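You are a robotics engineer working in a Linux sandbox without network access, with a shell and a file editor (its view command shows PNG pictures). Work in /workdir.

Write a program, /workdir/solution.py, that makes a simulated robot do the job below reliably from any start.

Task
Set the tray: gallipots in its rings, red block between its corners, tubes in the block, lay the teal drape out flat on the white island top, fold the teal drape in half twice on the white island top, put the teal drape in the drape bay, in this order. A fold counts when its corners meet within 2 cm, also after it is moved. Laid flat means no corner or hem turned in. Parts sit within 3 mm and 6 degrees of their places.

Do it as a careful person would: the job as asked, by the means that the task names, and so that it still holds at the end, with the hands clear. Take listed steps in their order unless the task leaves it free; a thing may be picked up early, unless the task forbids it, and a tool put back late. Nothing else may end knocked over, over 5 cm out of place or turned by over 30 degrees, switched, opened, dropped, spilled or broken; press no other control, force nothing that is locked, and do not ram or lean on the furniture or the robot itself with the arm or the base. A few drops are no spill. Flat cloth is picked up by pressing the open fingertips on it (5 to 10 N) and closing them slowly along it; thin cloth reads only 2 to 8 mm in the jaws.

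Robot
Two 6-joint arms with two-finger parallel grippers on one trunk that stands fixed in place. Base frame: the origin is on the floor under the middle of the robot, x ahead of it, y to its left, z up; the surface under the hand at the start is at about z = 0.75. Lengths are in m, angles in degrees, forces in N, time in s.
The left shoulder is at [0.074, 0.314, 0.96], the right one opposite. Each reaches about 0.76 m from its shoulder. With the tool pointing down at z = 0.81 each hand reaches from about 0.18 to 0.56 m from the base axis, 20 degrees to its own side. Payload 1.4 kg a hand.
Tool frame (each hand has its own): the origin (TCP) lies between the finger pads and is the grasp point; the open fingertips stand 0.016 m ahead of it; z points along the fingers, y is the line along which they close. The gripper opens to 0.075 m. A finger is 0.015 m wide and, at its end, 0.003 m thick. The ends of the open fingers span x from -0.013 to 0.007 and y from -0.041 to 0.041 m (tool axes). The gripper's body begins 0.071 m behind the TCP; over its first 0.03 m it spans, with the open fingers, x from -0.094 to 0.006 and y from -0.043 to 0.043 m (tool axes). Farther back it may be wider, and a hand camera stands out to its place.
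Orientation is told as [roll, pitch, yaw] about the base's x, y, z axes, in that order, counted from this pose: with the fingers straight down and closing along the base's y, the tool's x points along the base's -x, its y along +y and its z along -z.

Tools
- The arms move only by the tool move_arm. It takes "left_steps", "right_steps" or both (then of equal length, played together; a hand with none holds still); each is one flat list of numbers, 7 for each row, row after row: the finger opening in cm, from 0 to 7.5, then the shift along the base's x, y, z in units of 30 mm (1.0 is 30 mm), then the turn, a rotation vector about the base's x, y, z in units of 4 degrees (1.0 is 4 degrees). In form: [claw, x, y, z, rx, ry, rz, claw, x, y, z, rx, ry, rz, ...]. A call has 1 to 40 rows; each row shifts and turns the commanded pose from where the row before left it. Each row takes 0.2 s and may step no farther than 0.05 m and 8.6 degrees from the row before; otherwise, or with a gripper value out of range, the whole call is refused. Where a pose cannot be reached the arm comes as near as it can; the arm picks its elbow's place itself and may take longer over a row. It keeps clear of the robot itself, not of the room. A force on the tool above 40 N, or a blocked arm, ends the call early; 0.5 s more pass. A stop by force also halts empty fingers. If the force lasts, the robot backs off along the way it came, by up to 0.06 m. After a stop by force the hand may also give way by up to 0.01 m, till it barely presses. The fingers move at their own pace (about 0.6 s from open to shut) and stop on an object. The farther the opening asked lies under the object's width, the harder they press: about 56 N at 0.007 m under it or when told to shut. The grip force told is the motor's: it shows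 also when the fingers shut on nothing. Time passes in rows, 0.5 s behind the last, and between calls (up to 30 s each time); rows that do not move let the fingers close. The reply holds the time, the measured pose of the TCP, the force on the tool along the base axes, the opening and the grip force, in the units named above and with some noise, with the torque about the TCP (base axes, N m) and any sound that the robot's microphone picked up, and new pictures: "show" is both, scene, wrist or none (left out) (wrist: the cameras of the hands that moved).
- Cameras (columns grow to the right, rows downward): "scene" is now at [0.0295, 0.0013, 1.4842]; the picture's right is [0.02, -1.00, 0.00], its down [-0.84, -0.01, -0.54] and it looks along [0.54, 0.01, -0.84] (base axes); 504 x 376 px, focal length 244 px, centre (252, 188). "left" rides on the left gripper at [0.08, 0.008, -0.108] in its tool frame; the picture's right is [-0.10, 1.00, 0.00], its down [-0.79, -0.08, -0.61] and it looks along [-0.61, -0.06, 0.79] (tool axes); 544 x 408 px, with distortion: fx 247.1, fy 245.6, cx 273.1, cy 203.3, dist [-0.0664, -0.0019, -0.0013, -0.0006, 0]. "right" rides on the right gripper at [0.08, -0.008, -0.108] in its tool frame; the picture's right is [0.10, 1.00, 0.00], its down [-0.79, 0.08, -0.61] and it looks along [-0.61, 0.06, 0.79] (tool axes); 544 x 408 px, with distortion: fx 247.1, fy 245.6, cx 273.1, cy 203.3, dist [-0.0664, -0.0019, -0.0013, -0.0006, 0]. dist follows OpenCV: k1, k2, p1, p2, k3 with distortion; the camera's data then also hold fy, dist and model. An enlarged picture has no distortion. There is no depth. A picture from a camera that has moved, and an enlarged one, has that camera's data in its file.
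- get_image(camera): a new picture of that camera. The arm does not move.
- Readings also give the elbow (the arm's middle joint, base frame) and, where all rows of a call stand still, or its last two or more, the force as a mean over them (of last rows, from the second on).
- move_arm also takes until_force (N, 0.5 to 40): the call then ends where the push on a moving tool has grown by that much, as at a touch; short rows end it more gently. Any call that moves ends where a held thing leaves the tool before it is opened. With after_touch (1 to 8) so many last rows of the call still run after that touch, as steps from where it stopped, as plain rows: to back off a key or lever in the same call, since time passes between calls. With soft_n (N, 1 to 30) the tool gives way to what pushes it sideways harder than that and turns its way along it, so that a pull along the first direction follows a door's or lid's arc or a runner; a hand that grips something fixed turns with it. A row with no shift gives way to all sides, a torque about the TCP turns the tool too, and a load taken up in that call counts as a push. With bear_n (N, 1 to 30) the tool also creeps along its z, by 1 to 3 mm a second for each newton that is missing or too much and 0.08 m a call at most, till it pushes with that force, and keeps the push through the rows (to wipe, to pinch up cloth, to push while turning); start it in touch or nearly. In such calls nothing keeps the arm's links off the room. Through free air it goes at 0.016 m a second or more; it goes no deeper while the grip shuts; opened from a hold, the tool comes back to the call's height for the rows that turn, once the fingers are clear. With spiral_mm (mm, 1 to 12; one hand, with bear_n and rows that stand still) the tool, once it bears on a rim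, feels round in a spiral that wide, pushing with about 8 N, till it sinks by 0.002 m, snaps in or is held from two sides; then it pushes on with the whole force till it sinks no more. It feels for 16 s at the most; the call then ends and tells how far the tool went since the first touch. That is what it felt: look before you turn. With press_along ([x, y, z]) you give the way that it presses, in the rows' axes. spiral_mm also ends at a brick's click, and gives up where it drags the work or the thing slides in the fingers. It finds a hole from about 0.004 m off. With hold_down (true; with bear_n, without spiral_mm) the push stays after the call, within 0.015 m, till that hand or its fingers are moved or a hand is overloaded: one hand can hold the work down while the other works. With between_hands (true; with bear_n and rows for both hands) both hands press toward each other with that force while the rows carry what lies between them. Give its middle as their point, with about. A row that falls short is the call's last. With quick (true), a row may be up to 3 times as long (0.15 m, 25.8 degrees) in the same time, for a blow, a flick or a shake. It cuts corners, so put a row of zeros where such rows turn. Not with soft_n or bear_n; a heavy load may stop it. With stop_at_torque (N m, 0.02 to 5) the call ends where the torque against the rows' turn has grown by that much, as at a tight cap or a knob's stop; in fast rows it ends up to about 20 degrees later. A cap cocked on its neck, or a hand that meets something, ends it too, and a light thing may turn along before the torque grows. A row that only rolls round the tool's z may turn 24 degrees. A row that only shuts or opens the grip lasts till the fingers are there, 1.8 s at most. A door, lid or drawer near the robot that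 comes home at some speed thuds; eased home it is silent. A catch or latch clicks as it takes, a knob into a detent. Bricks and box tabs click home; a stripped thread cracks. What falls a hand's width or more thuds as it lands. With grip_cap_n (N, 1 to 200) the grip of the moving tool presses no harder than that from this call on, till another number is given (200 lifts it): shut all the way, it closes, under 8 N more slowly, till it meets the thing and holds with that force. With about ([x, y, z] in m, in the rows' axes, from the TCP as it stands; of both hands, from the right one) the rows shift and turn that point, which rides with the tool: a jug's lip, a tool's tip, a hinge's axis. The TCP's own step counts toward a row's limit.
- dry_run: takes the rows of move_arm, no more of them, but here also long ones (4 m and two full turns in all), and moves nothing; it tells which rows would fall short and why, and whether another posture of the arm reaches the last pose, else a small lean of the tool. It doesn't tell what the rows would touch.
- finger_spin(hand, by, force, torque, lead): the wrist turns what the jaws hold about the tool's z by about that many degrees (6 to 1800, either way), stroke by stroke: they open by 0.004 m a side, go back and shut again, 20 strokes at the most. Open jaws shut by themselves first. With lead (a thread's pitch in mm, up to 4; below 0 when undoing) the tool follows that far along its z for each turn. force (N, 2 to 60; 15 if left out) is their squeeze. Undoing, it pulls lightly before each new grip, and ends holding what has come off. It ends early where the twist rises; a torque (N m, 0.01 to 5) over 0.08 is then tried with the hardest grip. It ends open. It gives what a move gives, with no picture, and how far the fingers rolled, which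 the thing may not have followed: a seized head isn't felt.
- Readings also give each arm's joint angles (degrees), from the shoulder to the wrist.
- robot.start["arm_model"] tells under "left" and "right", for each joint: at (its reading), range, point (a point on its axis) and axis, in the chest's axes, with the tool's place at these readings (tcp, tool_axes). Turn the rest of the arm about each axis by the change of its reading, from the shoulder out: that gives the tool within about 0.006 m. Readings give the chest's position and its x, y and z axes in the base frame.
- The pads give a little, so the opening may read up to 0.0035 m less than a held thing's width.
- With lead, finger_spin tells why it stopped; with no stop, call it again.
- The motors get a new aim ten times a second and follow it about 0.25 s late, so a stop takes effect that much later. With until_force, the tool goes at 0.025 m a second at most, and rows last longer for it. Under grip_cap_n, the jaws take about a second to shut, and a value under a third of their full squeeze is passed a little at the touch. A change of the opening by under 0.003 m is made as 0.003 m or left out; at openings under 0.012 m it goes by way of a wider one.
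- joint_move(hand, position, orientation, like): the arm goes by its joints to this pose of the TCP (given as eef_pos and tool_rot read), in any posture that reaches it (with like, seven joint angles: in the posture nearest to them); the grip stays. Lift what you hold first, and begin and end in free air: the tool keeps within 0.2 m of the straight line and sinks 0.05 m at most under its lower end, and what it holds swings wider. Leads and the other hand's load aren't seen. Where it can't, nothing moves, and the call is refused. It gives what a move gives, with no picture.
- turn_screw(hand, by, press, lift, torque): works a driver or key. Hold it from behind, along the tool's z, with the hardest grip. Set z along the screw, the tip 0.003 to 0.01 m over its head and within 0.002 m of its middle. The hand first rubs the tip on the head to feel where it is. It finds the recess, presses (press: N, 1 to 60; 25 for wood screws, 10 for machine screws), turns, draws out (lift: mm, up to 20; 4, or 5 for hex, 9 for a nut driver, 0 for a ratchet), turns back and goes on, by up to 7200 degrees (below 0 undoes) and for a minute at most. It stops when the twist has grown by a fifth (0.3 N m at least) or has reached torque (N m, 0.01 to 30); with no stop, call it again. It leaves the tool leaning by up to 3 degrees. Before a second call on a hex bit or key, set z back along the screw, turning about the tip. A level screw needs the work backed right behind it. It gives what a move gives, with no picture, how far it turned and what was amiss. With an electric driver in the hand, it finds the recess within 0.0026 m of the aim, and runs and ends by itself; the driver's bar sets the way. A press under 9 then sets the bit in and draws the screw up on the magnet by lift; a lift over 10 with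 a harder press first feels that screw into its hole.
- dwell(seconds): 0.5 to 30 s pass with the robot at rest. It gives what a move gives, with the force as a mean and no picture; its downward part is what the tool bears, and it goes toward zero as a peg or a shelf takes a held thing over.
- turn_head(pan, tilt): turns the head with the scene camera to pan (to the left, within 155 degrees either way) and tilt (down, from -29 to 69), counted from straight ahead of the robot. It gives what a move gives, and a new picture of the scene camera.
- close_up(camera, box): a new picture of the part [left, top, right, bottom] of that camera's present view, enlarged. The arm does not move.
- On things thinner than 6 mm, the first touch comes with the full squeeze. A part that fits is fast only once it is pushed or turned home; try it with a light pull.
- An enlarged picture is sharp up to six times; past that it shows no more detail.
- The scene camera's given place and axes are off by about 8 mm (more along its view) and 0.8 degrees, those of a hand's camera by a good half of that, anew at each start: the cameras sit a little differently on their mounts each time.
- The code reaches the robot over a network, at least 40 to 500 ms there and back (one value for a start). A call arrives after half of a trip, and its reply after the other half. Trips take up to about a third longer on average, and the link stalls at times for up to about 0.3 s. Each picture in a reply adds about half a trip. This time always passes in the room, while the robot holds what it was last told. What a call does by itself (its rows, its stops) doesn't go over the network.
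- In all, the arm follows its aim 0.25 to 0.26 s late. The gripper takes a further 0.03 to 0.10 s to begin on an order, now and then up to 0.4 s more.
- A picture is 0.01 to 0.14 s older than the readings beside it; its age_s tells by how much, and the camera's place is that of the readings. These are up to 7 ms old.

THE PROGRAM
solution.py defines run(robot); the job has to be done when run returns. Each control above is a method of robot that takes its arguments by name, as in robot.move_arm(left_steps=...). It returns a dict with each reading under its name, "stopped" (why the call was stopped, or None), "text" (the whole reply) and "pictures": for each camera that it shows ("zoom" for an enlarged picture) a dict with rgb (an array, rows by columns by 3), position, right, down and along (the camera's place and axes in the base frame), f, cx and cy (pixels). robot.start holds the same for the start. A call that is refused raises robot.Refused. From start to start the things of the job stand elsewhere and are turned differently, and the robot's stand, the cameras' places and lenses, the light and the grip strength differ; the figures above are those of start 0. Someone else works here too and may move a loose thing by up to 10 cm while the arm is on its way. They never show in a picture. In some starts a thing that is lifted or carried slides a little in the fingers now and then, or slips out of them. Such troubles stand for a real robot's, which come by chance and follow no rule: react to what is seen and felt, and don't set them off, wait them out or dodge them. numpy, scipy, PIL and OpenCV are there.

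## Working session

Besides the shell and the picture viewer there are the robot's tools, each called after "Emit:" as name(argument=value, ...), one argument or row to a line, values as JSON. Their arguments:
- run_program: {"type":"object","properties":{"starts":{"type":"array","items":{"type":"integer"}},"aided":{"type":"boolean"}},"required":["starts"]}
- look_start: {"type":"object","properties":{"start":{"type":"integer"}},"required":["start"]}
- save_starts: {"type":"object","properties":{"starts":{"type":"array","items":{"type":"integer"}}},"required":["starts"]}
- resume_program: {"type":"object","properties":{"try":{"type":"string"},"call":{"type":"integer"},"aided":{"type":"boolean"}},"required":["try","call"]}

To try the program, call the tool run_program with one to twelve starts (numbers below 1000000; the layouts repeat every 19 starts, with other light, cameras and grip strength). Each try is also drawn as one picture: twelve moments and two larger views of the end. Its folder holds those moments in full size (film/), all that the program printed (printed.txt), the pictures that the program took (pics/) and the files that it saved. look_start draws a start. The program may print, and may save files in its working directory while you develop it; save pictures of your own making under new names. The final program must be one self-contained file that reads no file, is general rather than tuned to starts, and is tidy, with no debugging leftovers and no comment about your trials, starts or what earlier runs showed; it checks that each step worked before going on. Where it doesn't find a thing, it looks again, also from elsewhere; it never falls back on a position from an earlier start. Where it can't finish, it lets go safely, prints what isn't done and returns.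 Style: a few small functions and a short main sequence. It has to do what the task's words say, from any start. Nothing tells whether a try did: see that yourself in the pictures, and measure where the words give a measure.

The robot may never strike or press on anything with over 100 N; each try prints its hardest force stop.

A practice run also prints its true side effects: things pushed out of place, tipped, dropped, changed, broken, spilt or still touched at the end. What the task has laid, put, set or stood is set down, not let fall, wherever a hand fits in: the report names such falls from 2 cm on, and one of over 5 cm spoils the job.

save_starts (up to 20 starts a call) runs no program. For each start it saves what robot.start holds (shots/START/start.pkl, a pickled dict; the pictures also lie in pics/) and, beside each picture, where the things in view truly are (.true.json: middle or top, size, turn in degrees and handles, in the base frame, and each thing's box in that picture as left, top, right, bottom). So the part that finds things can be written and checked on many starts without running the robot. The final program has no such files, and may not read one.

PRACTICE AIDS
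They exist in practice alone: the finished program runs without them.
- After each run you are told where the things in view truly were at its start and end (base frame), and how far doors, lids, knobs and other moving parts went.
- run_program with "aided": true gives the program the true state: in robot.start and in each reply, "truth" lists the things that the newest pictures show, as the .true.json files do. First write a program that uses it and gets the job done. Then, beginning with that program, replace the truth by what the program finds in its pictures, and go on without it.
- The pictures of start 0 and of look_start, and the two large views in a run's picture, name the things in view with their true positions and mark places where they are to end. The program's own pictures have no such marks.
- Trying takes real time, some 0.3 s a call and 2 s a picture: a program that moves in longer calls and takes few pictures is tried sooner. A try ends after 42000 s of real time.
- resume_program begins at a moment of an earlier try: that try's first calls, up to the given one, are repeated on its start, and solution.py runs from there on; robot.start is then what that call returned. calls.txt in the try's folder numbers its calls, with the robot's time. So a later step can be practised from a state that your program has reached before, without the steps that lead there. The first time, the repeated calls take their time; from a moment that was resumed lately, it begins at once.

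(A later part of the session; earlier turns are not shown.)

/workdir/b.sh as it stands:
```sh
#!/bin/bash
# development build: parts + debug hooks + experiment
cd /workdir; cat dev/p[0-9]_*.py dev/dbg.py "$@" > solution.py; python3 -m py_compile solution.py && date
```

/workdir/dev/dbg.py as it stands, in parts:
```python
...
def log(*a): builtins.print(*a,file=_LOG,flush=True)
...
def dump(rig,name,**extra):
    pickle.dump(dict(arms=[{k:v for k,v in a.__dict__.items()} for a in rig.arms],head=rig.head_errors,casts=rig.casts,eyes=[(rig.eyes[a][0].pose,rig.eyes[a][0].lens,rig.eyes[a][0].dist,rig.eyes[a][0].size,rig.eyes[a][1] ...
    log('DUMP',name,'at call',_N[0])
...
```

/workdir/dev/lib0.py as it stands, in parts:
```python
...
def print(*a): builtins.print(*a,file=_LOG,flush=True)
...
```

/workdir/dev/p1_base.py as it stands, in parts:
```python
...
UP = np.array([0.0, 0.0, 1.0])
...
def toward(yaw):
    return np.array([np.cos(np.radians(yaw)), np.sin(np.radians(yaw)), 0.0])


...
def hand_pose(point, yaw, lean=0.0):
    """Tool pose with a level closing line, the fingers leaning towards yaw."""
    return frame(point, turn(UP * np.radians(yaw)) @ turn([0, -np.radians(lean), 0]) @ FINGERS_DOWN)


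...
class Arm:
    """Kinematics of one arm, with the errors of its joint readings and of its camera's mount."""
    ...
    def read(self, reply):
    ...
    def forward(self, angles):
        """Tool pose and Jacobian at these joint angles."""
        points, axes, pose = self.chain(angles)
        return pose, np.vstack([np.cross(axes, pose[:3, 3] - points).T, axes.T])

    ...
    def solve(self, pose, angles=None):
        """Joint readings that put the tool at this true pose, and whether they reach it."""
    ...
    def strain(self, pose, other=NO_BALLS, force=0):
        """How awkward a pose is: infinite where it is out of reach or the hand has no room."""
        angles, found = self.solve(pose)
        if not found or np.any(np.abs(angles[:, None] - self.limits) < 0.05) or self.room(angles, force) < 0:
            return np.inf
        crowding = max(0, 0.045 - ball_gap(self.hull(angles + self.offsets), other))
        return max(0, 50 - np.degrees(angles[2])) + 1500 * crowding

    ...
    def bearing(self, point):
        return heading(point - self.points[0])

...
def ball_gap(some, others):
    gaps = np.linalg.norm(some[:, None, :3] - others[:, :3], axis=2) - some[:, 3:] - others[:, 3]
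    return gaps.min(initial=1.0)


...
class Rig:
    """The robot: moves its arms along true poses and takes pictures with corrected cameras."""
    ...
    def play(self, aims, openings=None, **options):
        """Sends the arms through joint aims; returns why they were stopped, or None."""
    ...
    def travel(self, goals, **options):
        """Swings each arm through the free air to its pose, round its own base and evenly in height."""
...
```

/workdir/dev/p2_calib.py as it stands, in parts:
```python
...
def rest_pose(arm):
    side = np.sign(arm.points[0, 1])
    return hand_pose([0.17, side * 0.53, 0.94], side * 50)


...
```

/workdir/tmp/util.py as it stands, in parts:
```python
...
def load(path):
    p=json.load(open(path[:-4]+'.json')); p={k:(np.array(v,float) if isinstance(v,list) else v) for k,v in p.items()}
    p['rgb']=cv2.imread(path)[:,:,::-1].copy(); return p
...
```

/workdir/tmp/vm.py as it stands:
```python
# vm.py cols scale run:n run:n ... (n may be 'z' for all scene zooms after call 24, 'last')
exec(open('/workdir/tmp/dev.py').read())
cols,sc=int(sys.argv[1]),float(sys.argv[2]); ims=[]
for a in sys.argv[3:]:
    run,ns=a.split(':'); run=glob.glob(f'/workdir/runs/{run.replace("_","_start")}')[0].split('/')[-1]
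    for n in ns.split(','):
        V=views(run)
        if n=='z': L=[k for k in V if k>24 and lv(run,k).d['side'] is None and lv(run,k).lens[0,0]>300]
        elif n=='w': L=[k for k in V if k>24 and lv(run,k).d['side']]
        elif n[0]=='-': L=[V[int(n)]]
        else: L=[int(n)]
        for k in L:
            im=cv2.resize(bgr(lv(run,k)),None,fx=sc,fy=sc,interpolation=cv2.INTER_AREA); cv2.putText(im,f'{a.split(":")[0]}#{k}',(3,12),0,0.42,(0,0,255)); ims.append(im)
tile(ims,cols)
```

```bash
cd /workdir && cat > dev/e24.py <<'EOF'
def guarded(f):
    def run(robot):
        try: f(robot)
        except Exception as e:
            import traceback; log('NOTE FAILED',repr(e),[(fr.name,fr.lineno) for fr in traceback.extract_tb(e.__traceback__)])
    return run
@guarded
def run(robot):
    rig=Rig(robot); L,R=rig.arms
    rig.travel({a:rest_pose(a) for a in rig.arms})
    rig.travel({L:hand_pose([0.32,0.11,0.86],-90,25)})
    D=[]
    for j in range(6):
        for s in [1]*14+[-1]*24+[1]*20+[0]*2:
            aim=L.aim.copy(); aim[j]+=np.radians(0.12)*s
            rig.play({L:[aim]})
            D.append((j,L.aim.copy(),L.angles.copy(),L.told.copy(),L.force.copy(),L.forward(L.angles)[1]))
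    pickle.dump(D,open('D.pkl','wb'))
EOF
./b.sh dev/d0.py dev/e24.py
```

```text
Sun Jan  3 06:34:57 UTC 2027
```

Emit:
run_program(
  starts=[3,4],
  aided=true,
)

```text
start 3: the program ran to its end; ended at 425 s after 362 calls; force stops 0; side effects: none; picture: runs/054_start3/film.png
truly, at the start (base frame, m): steel gallipot middle [0.314, 0.423, 0.765], turned 122.0 degrees; steel gallipot middle [0.399, 0.449, 0.765], turned -63.0 degrees; red tube block middle [0.531, 0.421, 0.764], turned -99.0 degrees; flushing tube middle [0.629, 0.447, 0.794], turned -86.0 degrees; flushing tube middle [0.673, 0.45, 0.794], turned -86.0 degrees; teal drape middle [0.429, -0.178, 0.756], its own corners [[0.363, -0.015, 0.751], [0.259, -0.352, 0.751], [0.479, -0.318, 0.751], [0.58, 0.004, 0.751]], 47% lying open; white island top top [0.525, -0.115, 0.75], turned -90.0 degrees; drape bay top [0.536, 0.23, 0.754], turned -90.0 degrees; transfer tray middle [0.478, 0.23, 0.76], turned -90.0 degrees; island labels drawer middle [0.41, 0.165, 0.617], slid to 0.0 (shut 0.0, open 0.361)
truly, at the end (base frame, m): steel gallipot middle [0.314, 0.423, 0.765], turned 122.0 degrees; steel gallipot middle [0.399, 0.449, 0.765], turned -63.0 degrees; red tube block middle [0.531, 0.421, 0.764], turned -99.0 degrees; flushing tube middle [0.629, 0.447, 0.794], turned -86.0 degrees; flushing tube middle [0.673, 0.45, 0.794], turned -86.0 degrees; teal drape middle [0.429, -0.178, 0.756], its own corners [[0.363, -0.015, 0.751], [0.259, -0.352, 0.751], [0.479, -0.318, 0.751], [0.58, 0.004, 0.751]], 47% lying open; white island top top [0.525, -0.115, 0.75], turned -90.0 degrees; transfer tray middle [0.478, 0.23, 0.76], turned -90.0 degrees; island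 labels drawer middle [0.41, 0.165, 0.617], slid to 0.0 (shut 0.0, open 0.361); yellow carry incubator lid middle [0.379, -0.855, 0.913], turned to -0.0 degrees (shut 0.0, open 95.0); island denuding drawer middle [0.41, -0.445, 0.617], slid to 0.0 (shut 0.0, open 0.361); yellow carry incubator middle [0.39, -0.855, 0.838], turned 90.0 degrees; island tissue drawer middle [0.402, 0.165, 0.428], slid to 0.0 (shut 0.0, open 0.361)
truly, parts that move: island labels drawer slides from 0 (shut) to 361 (open) mm: 0 at the start, 0 to 0 on the way, 0 at the end; yellow carry incubator lid turns from 0 (shut) to 95 (open) degrees: -0 at the start, -0 to -0 on the way, -0 at the end; island denuding drawer slides from 0 (shut) to 361 (open) mm: 0 at the start, 0 to 0 on the way, 0 at the end; island tissue drawer slides from 0 (shut) to 361 (open) mm: 0 at the start, 0 to 0 on the way, 0 at the end

start 4: the program ran to its end; ended at 285 s after 362 calls; force stops 0; side effects: none; picture: runs/054_start4/film.png
truly, at the start (base frame, m): steel gallipot middle [0.306, 0.308, 0.765], turned -158.0 degrees; steel gallipot middle [0.438, 0.328, 0.765], turned -105.0 degrees; red tube block middle [0.497, 0.331, 0.764], turned -91.0 degrees; flushing tube middle [0.553, 0.345, 0.794], turned -90.0 degrees; flushing tube middle [0.597, 0.345, 0.794], turned -90.0 degrees; teal drape middle [0.443, -0.259, 0.756], its own corners [[0.305, -0.148, 0.751], [0.378, -0.493, 0.751], [0.554, -0.357, 0.751], [0.486, -0.026, 0.751]], 47% lying open; white island top top [0.525, -0.215, 0.75], turned -90.0 degrees; drape bay top [0.536, 0.13, 0.754], turned -90.0 degrees; transfer tray middle [0.478, 0.13, 0.76], turned -90.0 degrees; island labels drawer middle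 [0.41, 0.065, 0.617], slid to 0.0 (shut 0.0, open 0.361); white tube stand middle [0.575, 0.345, 0.763], turned -90.0 degrees
truly, at the end (base frame, m): steel gallipot middle [0.306, 0.308, 0.765], turned -158.0 degrees; steel gallipot middle [0.438, 0.328, 0.765], turned -105.0 degrees; red tube block middle [0.497, 0.331, 0.764], turned -91.0 degrees; flushing tube middle [0.553, 0.345, 0.794], turned -90.0 degrees; flushing tube middle [0.597, 0.345, 0.794], turned -90.0 degrees; teal drape middle [0.443, -0.259, 0.756], its own corners [[0.305, -0.148, 0.751], [0.378, -0.493, 0.751], [0.554, -0.357, 0.751], [0.486, -0.026, 0.751]], 47% lying open; white island top top [0.525, -0.215, 0.75], turned -90.0 degrees; drape bay top [0.536, 0.13, 0.754], turned -90.0 degrees; transfer tray middle [0.478, 0.13, 0.76], turned -90.0 degrees; island labels drawer middle [0.41, 0.065, 0.617], slid to 0.0 (shut 0.0, open 0.361); white tube stand middle [0.575, 0.345, 0.763], turned -90.0 degrees; island denuding drawer middle [0.41, -0.545, 0.617], slid to 0.0 (shut 0.0, open 0.361); island tissue drawer middle [0.402, 0.065, 0.428], slid to 0.0 (shut 0.0, open 0.361)
truly, parts that move: island labels drawer slides from 0 (shut) to 361 (open) mm: 0 at the start, 0 to 0 on the way, 0 at the end; island denuding drawer slides from 0 (shut) to 361 (open) mm: 0 at the start, 0 to 0 on the way, 0 at the end; island tissue drawer slides from 0 (shut) to 361 (open) mm: 0 at the start, 0 to 0 on the way, 0 at the end
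```

```bash
cd /workdir && cat > tmp/p1.py <<'EOF'
import pickle,numpy as np,cv2,sys
ims=[]
for r in sys.argv[1:]:
    D=pickle.load(open(f'runs/{r}/D.pkl','rb'))
    aim=np.degrees([d[1] for d in D]); ang=np.degrees([d[2] for d in D]); n=len(D)
    im=np.full((460,1500,3),255,np.uint8)
    cols=[(0,0,255),(0,160,0),(255,0,0),(0,160,200),(200,0,200),(160,160,0)]
    for g in range(-2,3): cv2.line(im,(0,230-g*100),(1500,230-g*100),(210,210,210))
    for j in range(6):
        x=np.arange(n)*1480/n
        cv2.polylines(im,[np.c_[x,230-100*(aim[:,j]-aim[0,j])].astype(np.int32)],False,(120,120,120),1)
        cv2.polylines(im,[np.c_[x,230-100*(ang[:,j]-aim[0,j])].astype(np.int32)],False,cols[j],2)
    ims.append(im)
cv2.imwrite('tmp/m.png',np.vstack(ims))
EOF
python3 tmp/p1.py 054_start3 054_start4
```

```text
(no output)
```

View /workdir/tmp/m.png

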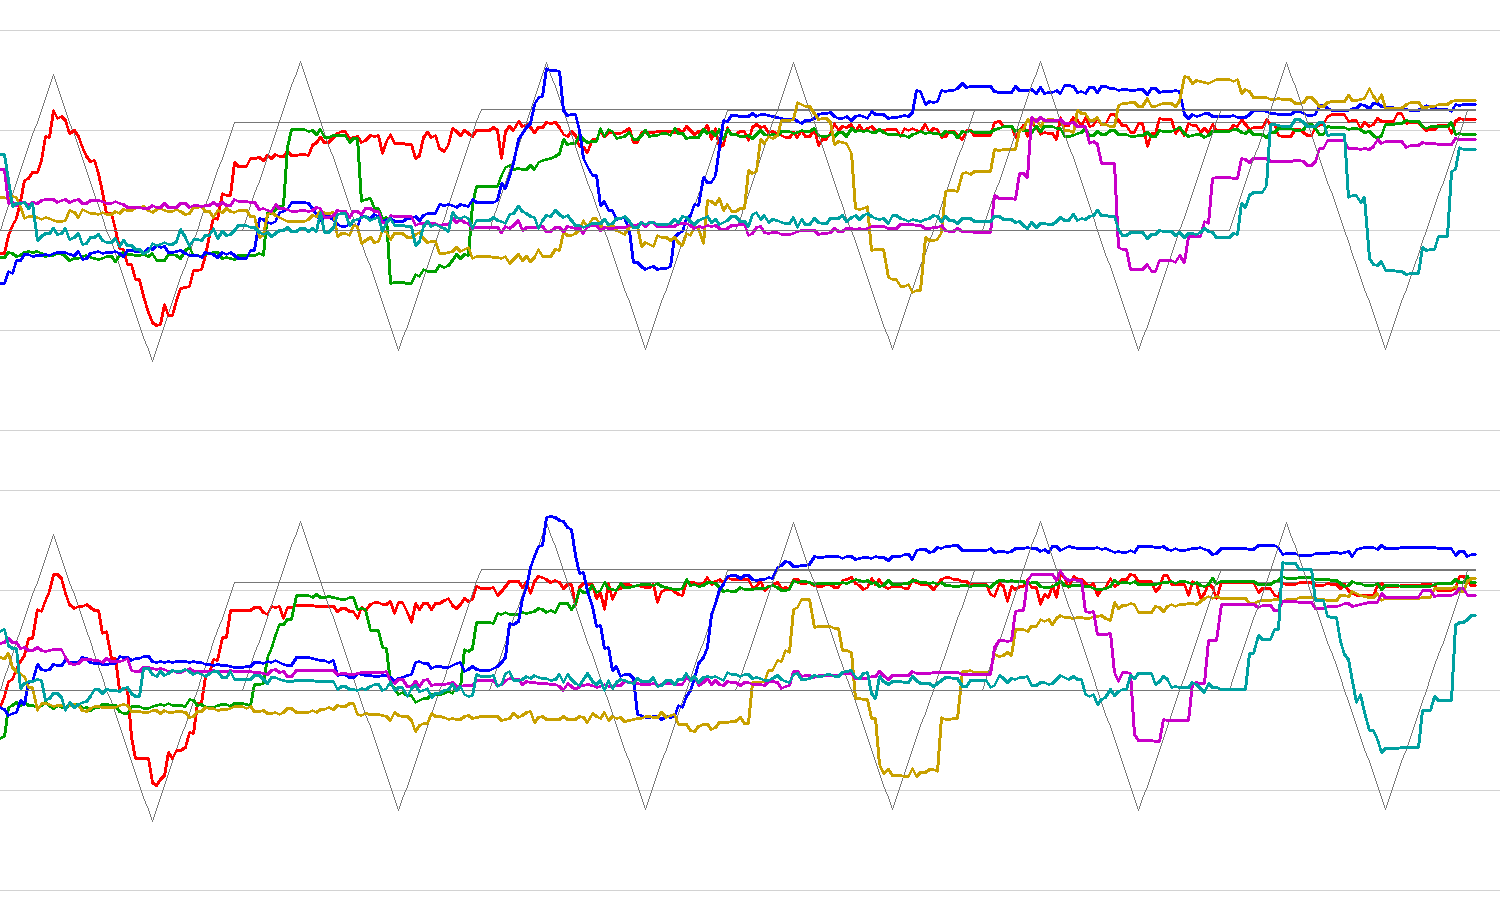

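```bash
cd /workdir; grep -E "close_up|NOTE (held|place)" runs/052_start9/log.txt | tail -14 | cut -c1-100; python3 tmp/vm.py 3 1 053_3:117,121,129
```

```text
#153 close_up t=None {'camera': 'scene', 'box': [89, 134, 289, 283]}
#155 close_up t=None {'camera': 'left', 'box': [206, 20, 348, 127]}
#158 close_up t=None {'camera': 'left', 'box': [193, 44, 352, 163]}
#160 close_up t=None {'camera': 'left', 'box': [181, 61, 369, 202]}
#169 close_up t=None {'camera': 'left', 'box': [175, 63, 366, 206]}
NOTE held 169 60 [ 1.   5.5  7.2  0.9  0.2 -0.1]
#171 close_up t=None {'camera': 'scene', 'box': [193, 198, 277, 261]}
#175 close_up t=None {'camera': 'left', 'box': [174, 62, 366, 206]}
NOTE held 175 47 [ 1.  11.  11.2  3.7  0.  -0. ]
#177 close_up t=None {'camera': 'scene', 'box': [192, 198, 276, 260]}
#179 close_up t=None {'camera': 'left', 'box': [173, 63, 365, 207]}
#183 close_up t=None {'camera': 'left', 'box': [162, 9, 373, 167]}
#186 close_up t=None {'camera': 'scene', 'box': [89, 134, 289, 283]}
#187 close_up t=None {'camera': 'scene', 'box': [176, 199, 260, 261]}
```

View /workdir/tmp/m.png

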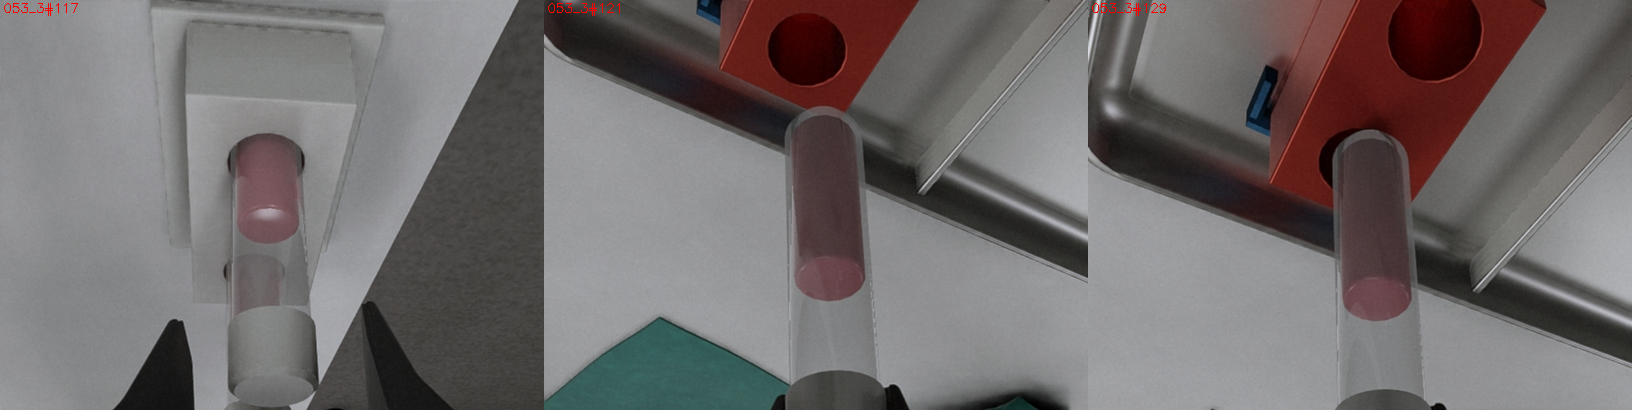

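```bash
cd /workdir && for s in 3 4 9; do awk '/see tube/{f=1} f' runs/052_start$s/log.txt | grep -E "close_up.*scene" | cut -c1-5 | tr '\n' ' '; echo; done; grep -c . runs/052_start3/log.txt; grep -E "close_up.*scene" runs/052_start[34]/log.txt | cut -c1-110
```

```text
#146  #153  #162  #181  #186  #195  #196  
#126  #133  #142  #157  #163  #172  #173  
#137  #144  #153  #171  #177  #186  #187  
264
runs/052_start3/log.txt:#3 close_up t=None {'camera': 'scene', 'box': [141, 193, 225, 256]}
runs/052_start3/log.txt:#26 close_up t=None cpu=3.1 {'camera': 'scene', 'box': [66, 135, 238, 263]}
runs/052_start3/log.txt:#59 close_up t=None {'camera': 'scene', 'box': [66, 135, 238, 263]}
runs/052_start3/log.txt:#93 close_up t=None {'camera': 'scene', 'box': [66, 135, 238, 263]}
runs/052_start3/log.txt:#126 close_up t=None {'camera': 'scene', 'box': [66, 135, 238, 263]}
runs/052_start3/log.txt:#146 close_up t=None {'camera': 'scene', 'box': [163, 187, 247, 249]}
runs/052_start3/log.txt:#153 close_up t=None {'camera': 'scene', 'box': [164, 187, 248, 249]}
runs/052_start3/log.txt:#162 close_up t=None {'camera': 'scene', 'box': [66, 135, 238, 263]}
runs/052_start3/log.txt:#181 close_up t=None {'camera': 'scene', 'box': [155, 187, 239, 250]}
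runs/052_start3/log.txt:#186 close_up t=None {'camera': 'scene', 'box': [155, 187, 239, 250]}
runs/052_start3/log.txt:#195 close_up t=None {'camera': 'scene', 'box': [66, 135, 238, 263]}
runs/052_start3/log.txt:#196 close_up t=None {'camera': 'scene', 'box': [140, 188, 224, 251]}
runs/052_start4/log.txt:#3 close_up t=None {'camera': 'scene', 'box': [160, 191, 244, 254]}
runs/052_start4/log.txt:#22 close_up t=None cpu=2.9 {'camera': 'scene', 'box': [71, 119, 268, 266]}
runs/052_start4/log.txt:#47 close_up t=None {'camera': 'scene', 'box': [71, 119, 268, 266]}
runs/052_start4/log.txt:#77 close_up t=None {'camera': 'scene', 'box': [71, 119, 268, 266]}
runs/052_start4/log.txt:#108 close_up t=None {'camera': 'scene', 'box': [71, 119, 268, 266]}
runs/052_start4/log.txt:#126 close_up t=None {'camera': 'scene', 'box': [188, 184, 272, 246]}
runs/052_start4/log.txt:#133 close_up t=None {'camera': 'scene', 'box': [189, 183, 273, 246]}
runs/052_start4/log.txt:#142 close_up t=None {'camera': 'scene', 'box': [71, 119, 268, 266]}
runs/052_start4/log.txt:#157 close_up t=None {'camera': 'scene', 'box': [178, 184, 262, 247]}
runs/052_start4/log.txt:#163 close_up t=None {'camera': 'scene', 'box': [179, 184, 263, 247]}
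runs/052_start4/log.txt:#172 close_up t=None {'camera': 'scene', 'box': [71, 119, 268, 266]}
runs/052_start4/log.txt:#173 close_up t=None {'camera': 'scene', 'box': [159, 185, 245, 249]}
```

```bash
cd /workdir && python3 tmp/vm.py 3 1 052_3:146,181,186 052_4:126,157 052_9:171
```

```text
(no output)
```

View /workdir/tmp/m.png

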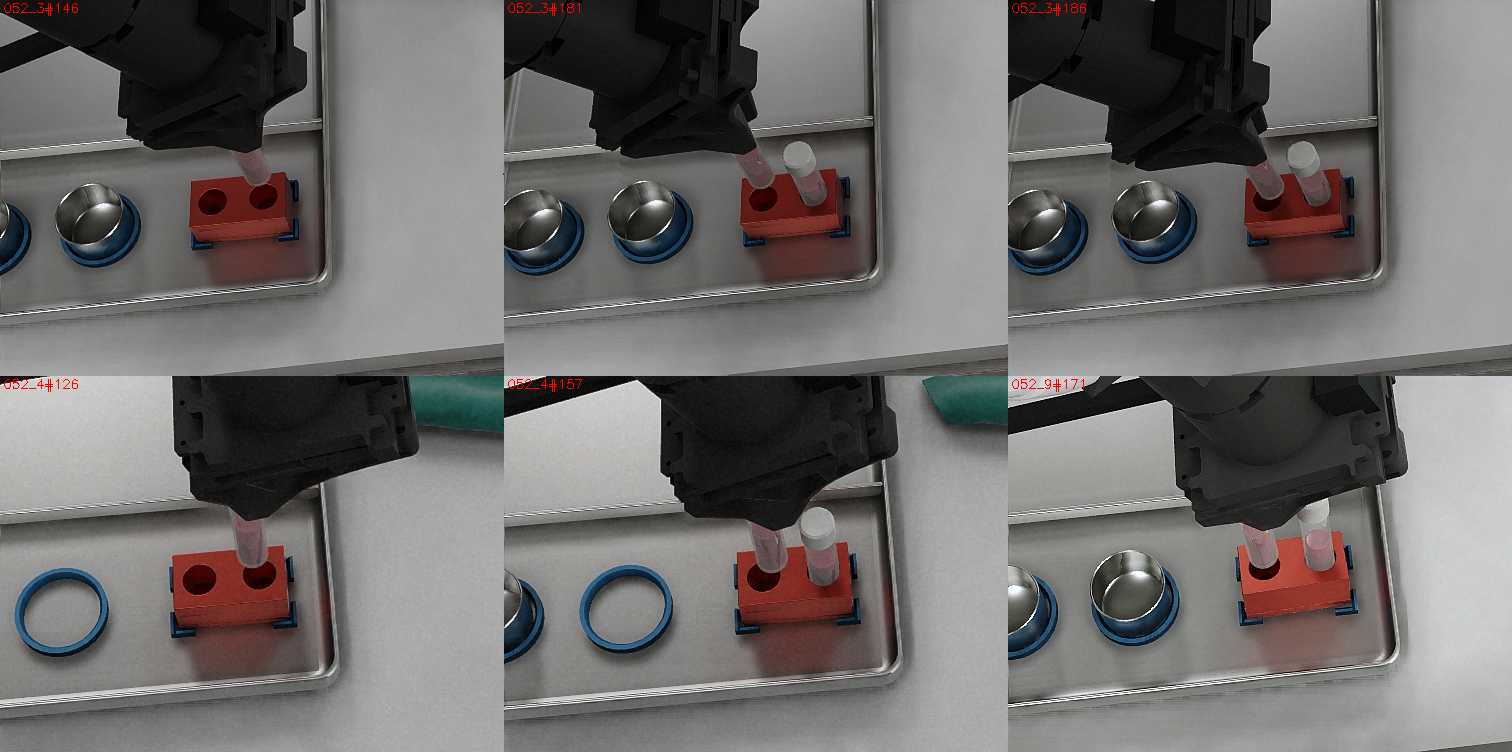

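```bash
cd /workdir && cat > tmp/k1.py <<'EOF'
exec(open('/workdir/tmp/dev.py').read())
st=pickle.load(open('shots/0/start.pkl','rb')); L,R=Arm('left',st),Arm('right',st)
for x,y in ((.428,.08),(.428,.13),(.428,.23),(.478,.13),(.478,.23)):
    p=np.array([x-0.128,y-0.075,0.8])
    for spin in (-50,):
      hull=np.vstack([L.hull(L.solve(hand_pose(p+[0,dy,z],spin,lean))[0]) for lean in (15,40) for z in (0.03,0.1) for dy in (-.016,.016)])
      print(x,y,'L ok',[L.strain(hand_pose(p+[0,0,.03],spin,lean)) for lean in (10,20,30,40,50)], 'R bearing',round(R.bearing(p)))
      for yaw in (35,50,60,125):
        s=''
        for d,h,lean in ((0.19,0.13,15),(0.16,0.12,12),(0.16,0.08,22),(0.14,0.07,22)):
            pose=hand_pose(p+UP*h-toward(yaw)*d,yaw,lean); a,ok=R.solve(pose)
            s+=f' | {R.strain(pose):.0f} gap {ball_gap(R.hull(a),hull)*1000:.0f} trunk {np.min(np.hypot(*R.hull(a)[:,:2].T)-R.hull(a)[:,3])*1000:.0f} J2 {np.degrees(a[1]):.0f}'
        print('   yaw',yaw,s)
print(np.degrees(R.limits).round().T)
EOF
python3 tmp/k1.py
```

```text
0.428 0.08 L ok [0, 0, 0, 0, 0] R bearing 52
   yaw 35  | 0 gap 58 trunk 116 J2 -16 | 0 gap 21 trunk 131 J2 -7 | 0 gap 40 trunk 123 J2 -12 | 0 gap 20 trunk 134 J2 -7
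   yaw 50  | 0 gap 55 trunk 164 J2 -20 | 0 gap 18 trunk 169 J2 -10 | 0 gap 38 trunk 166 J2 -17 | 0 gap 16 trunk 169 J2 -10
   yaw 60  | 0 gap 52 trunk 194 J2 -19 | 0 gap 13 trunk 194 J2 -9 | 0 gap 34 trunk 193 J2 -15 | 0 gap 11 trunk 194 J2 -10
   yaw 125  | 0 gap 44 trunk 240 J2 25 | 0 gap 8 trunk 232 J2 24 | 0 gap 26 trunk 238 J2 27 | 0 gap 8 trunk 234 J2 27
0.428 0.13 L ok [0, 0, 0, 0, 0] R bearing 56
   yaw 35  | 0 gap 58 trunk 94 J2 -5 | 0 gap 19 trunk 102 J2 3 | 0 gap 40 trunk 101 J2 -1 | 0 gap 21 trunk 103 J2 3
   yaw 50  | 0 gap 55 trunk 138 J2 -10 | 0 gap 18 trunk 148 J2 -0 | 0 gap 38 trunk 143 J2 -6 | 0 gap 17 trunk 150 J2 -1
   yaw 60  | 0 gap 52 trunk 169 J2 -11 | 0 gap 15 trunk 174 J2 -1 | 0 gap 33 trunk 171 J2 -7 | 0 gap 11 trunk 175 J2 -1
   yaw 125  | 0 gap 45 trunk 231 J2 30 | 0 gap 9 trunk 220 J2 29 | 0 gap 26 trunk 228 J2 32 | 0 gap 8 trunk 223 J2 32
0.428 0.23 L ok [0, 0, 0, 0, 0] R bearing 62
   yaw 35  | 0 gap 44 trunk 34 J2 16 | 0 gap 8 trunk 61 J2 23 | 0 gap 40 trunk 49 J2 19 | 0 gap 21 trunk 66 J2 23
   yaw 50  | 0 gap 55 trunk 105 J2 10 | 0 gap 17 trunk 114 J2 19 | 0 gap 38 trunk 109 J2 13 | 0 gap 19 trunk 116 J2 18
   yaw 60  | 0 gap 52 trunk 144 J2 8 | 0 gap 15 trunk 145 J2 18 | 0 gap 34 trunk 143 J2 12 | 0 gap 12 trunk 144 J2 17
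   yaw 125  | inf gap 47 trunk 207 J2 45 | 0 gap 11 trunk 194 J2 46 | 0 gap 28 trunk 204 J2 45 | 0 gap 10 trunk 197 J2 46
0.478 0.13 L ok [0, 0, 0, 0, 0] R bearing 51
   yaw 35  | 0 gap 53 trunk 131 J2 -1 | 0 gap 13 trunk 140 J2 8 | 0 gap 40 trunk 136 J2 3 | 0 gap 20 trunk 142 J2 7
   yaw 50  | 0 gap 55 trunk 183 J2 -4 | 0 gap 18 trunk 190 J2 6 | 0 gap 37 trunk 190 J2 -0 | 0 gap 16 trunk 190 J2 5
   yaw 60  | 0 gap 52 trunk 212 J2 -3 | 0 gap 15 trunk 206 J2 6 | 0 gap 34 trunk 210 J2 1 | 0 gap 11 trunk 207 J2 6
   yaw 125  | inf gap 46 trunk 235 J2 42 | 0 gap 10 trunk 227 J2 40 | 0 gap 27 trunk 234 J2 42 | 0 gap 10 trunk 230 J2 42
0.478 0.23 L ok [0, 0, 0, 0, 0] R bearing 57
   yaw 35  | 0 gap 35 trunk 83 J2 19 | 0 gap 2 trunk 111 J2 27 | 0 gap 38 trunk 99 J2 22 | 0 gap 21 trunk 116 J2 26
   yaw 50  | 0 gap 51 trunk 149 J2 14 | 0 gap 13 trunk 156 J2 23 | 0 gap 38 trunk 153 J2 17 | 0 gap 17 trunk 154 J2 22
   yaw 60  | 0 gap 52 trunk 172 J2 14 | 0 gap 15 trunk 171 J2 23 | 0 gap 33 trunk 172 J2 17 | 0 gap 11 trunk 172 J2 22
   yaw 125  | inf gap 44 trunk 216 J2 65 | inf gap 8 trunk 205 J2 65 | inf gap 29 trunk 214 J2 59 | 9 gap 11 trunk 208 J2 59
[[-144.  -84.   27.  -84.    6. -114.]
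 [ 169.  114.  171.   84.  174.  114.]]
```

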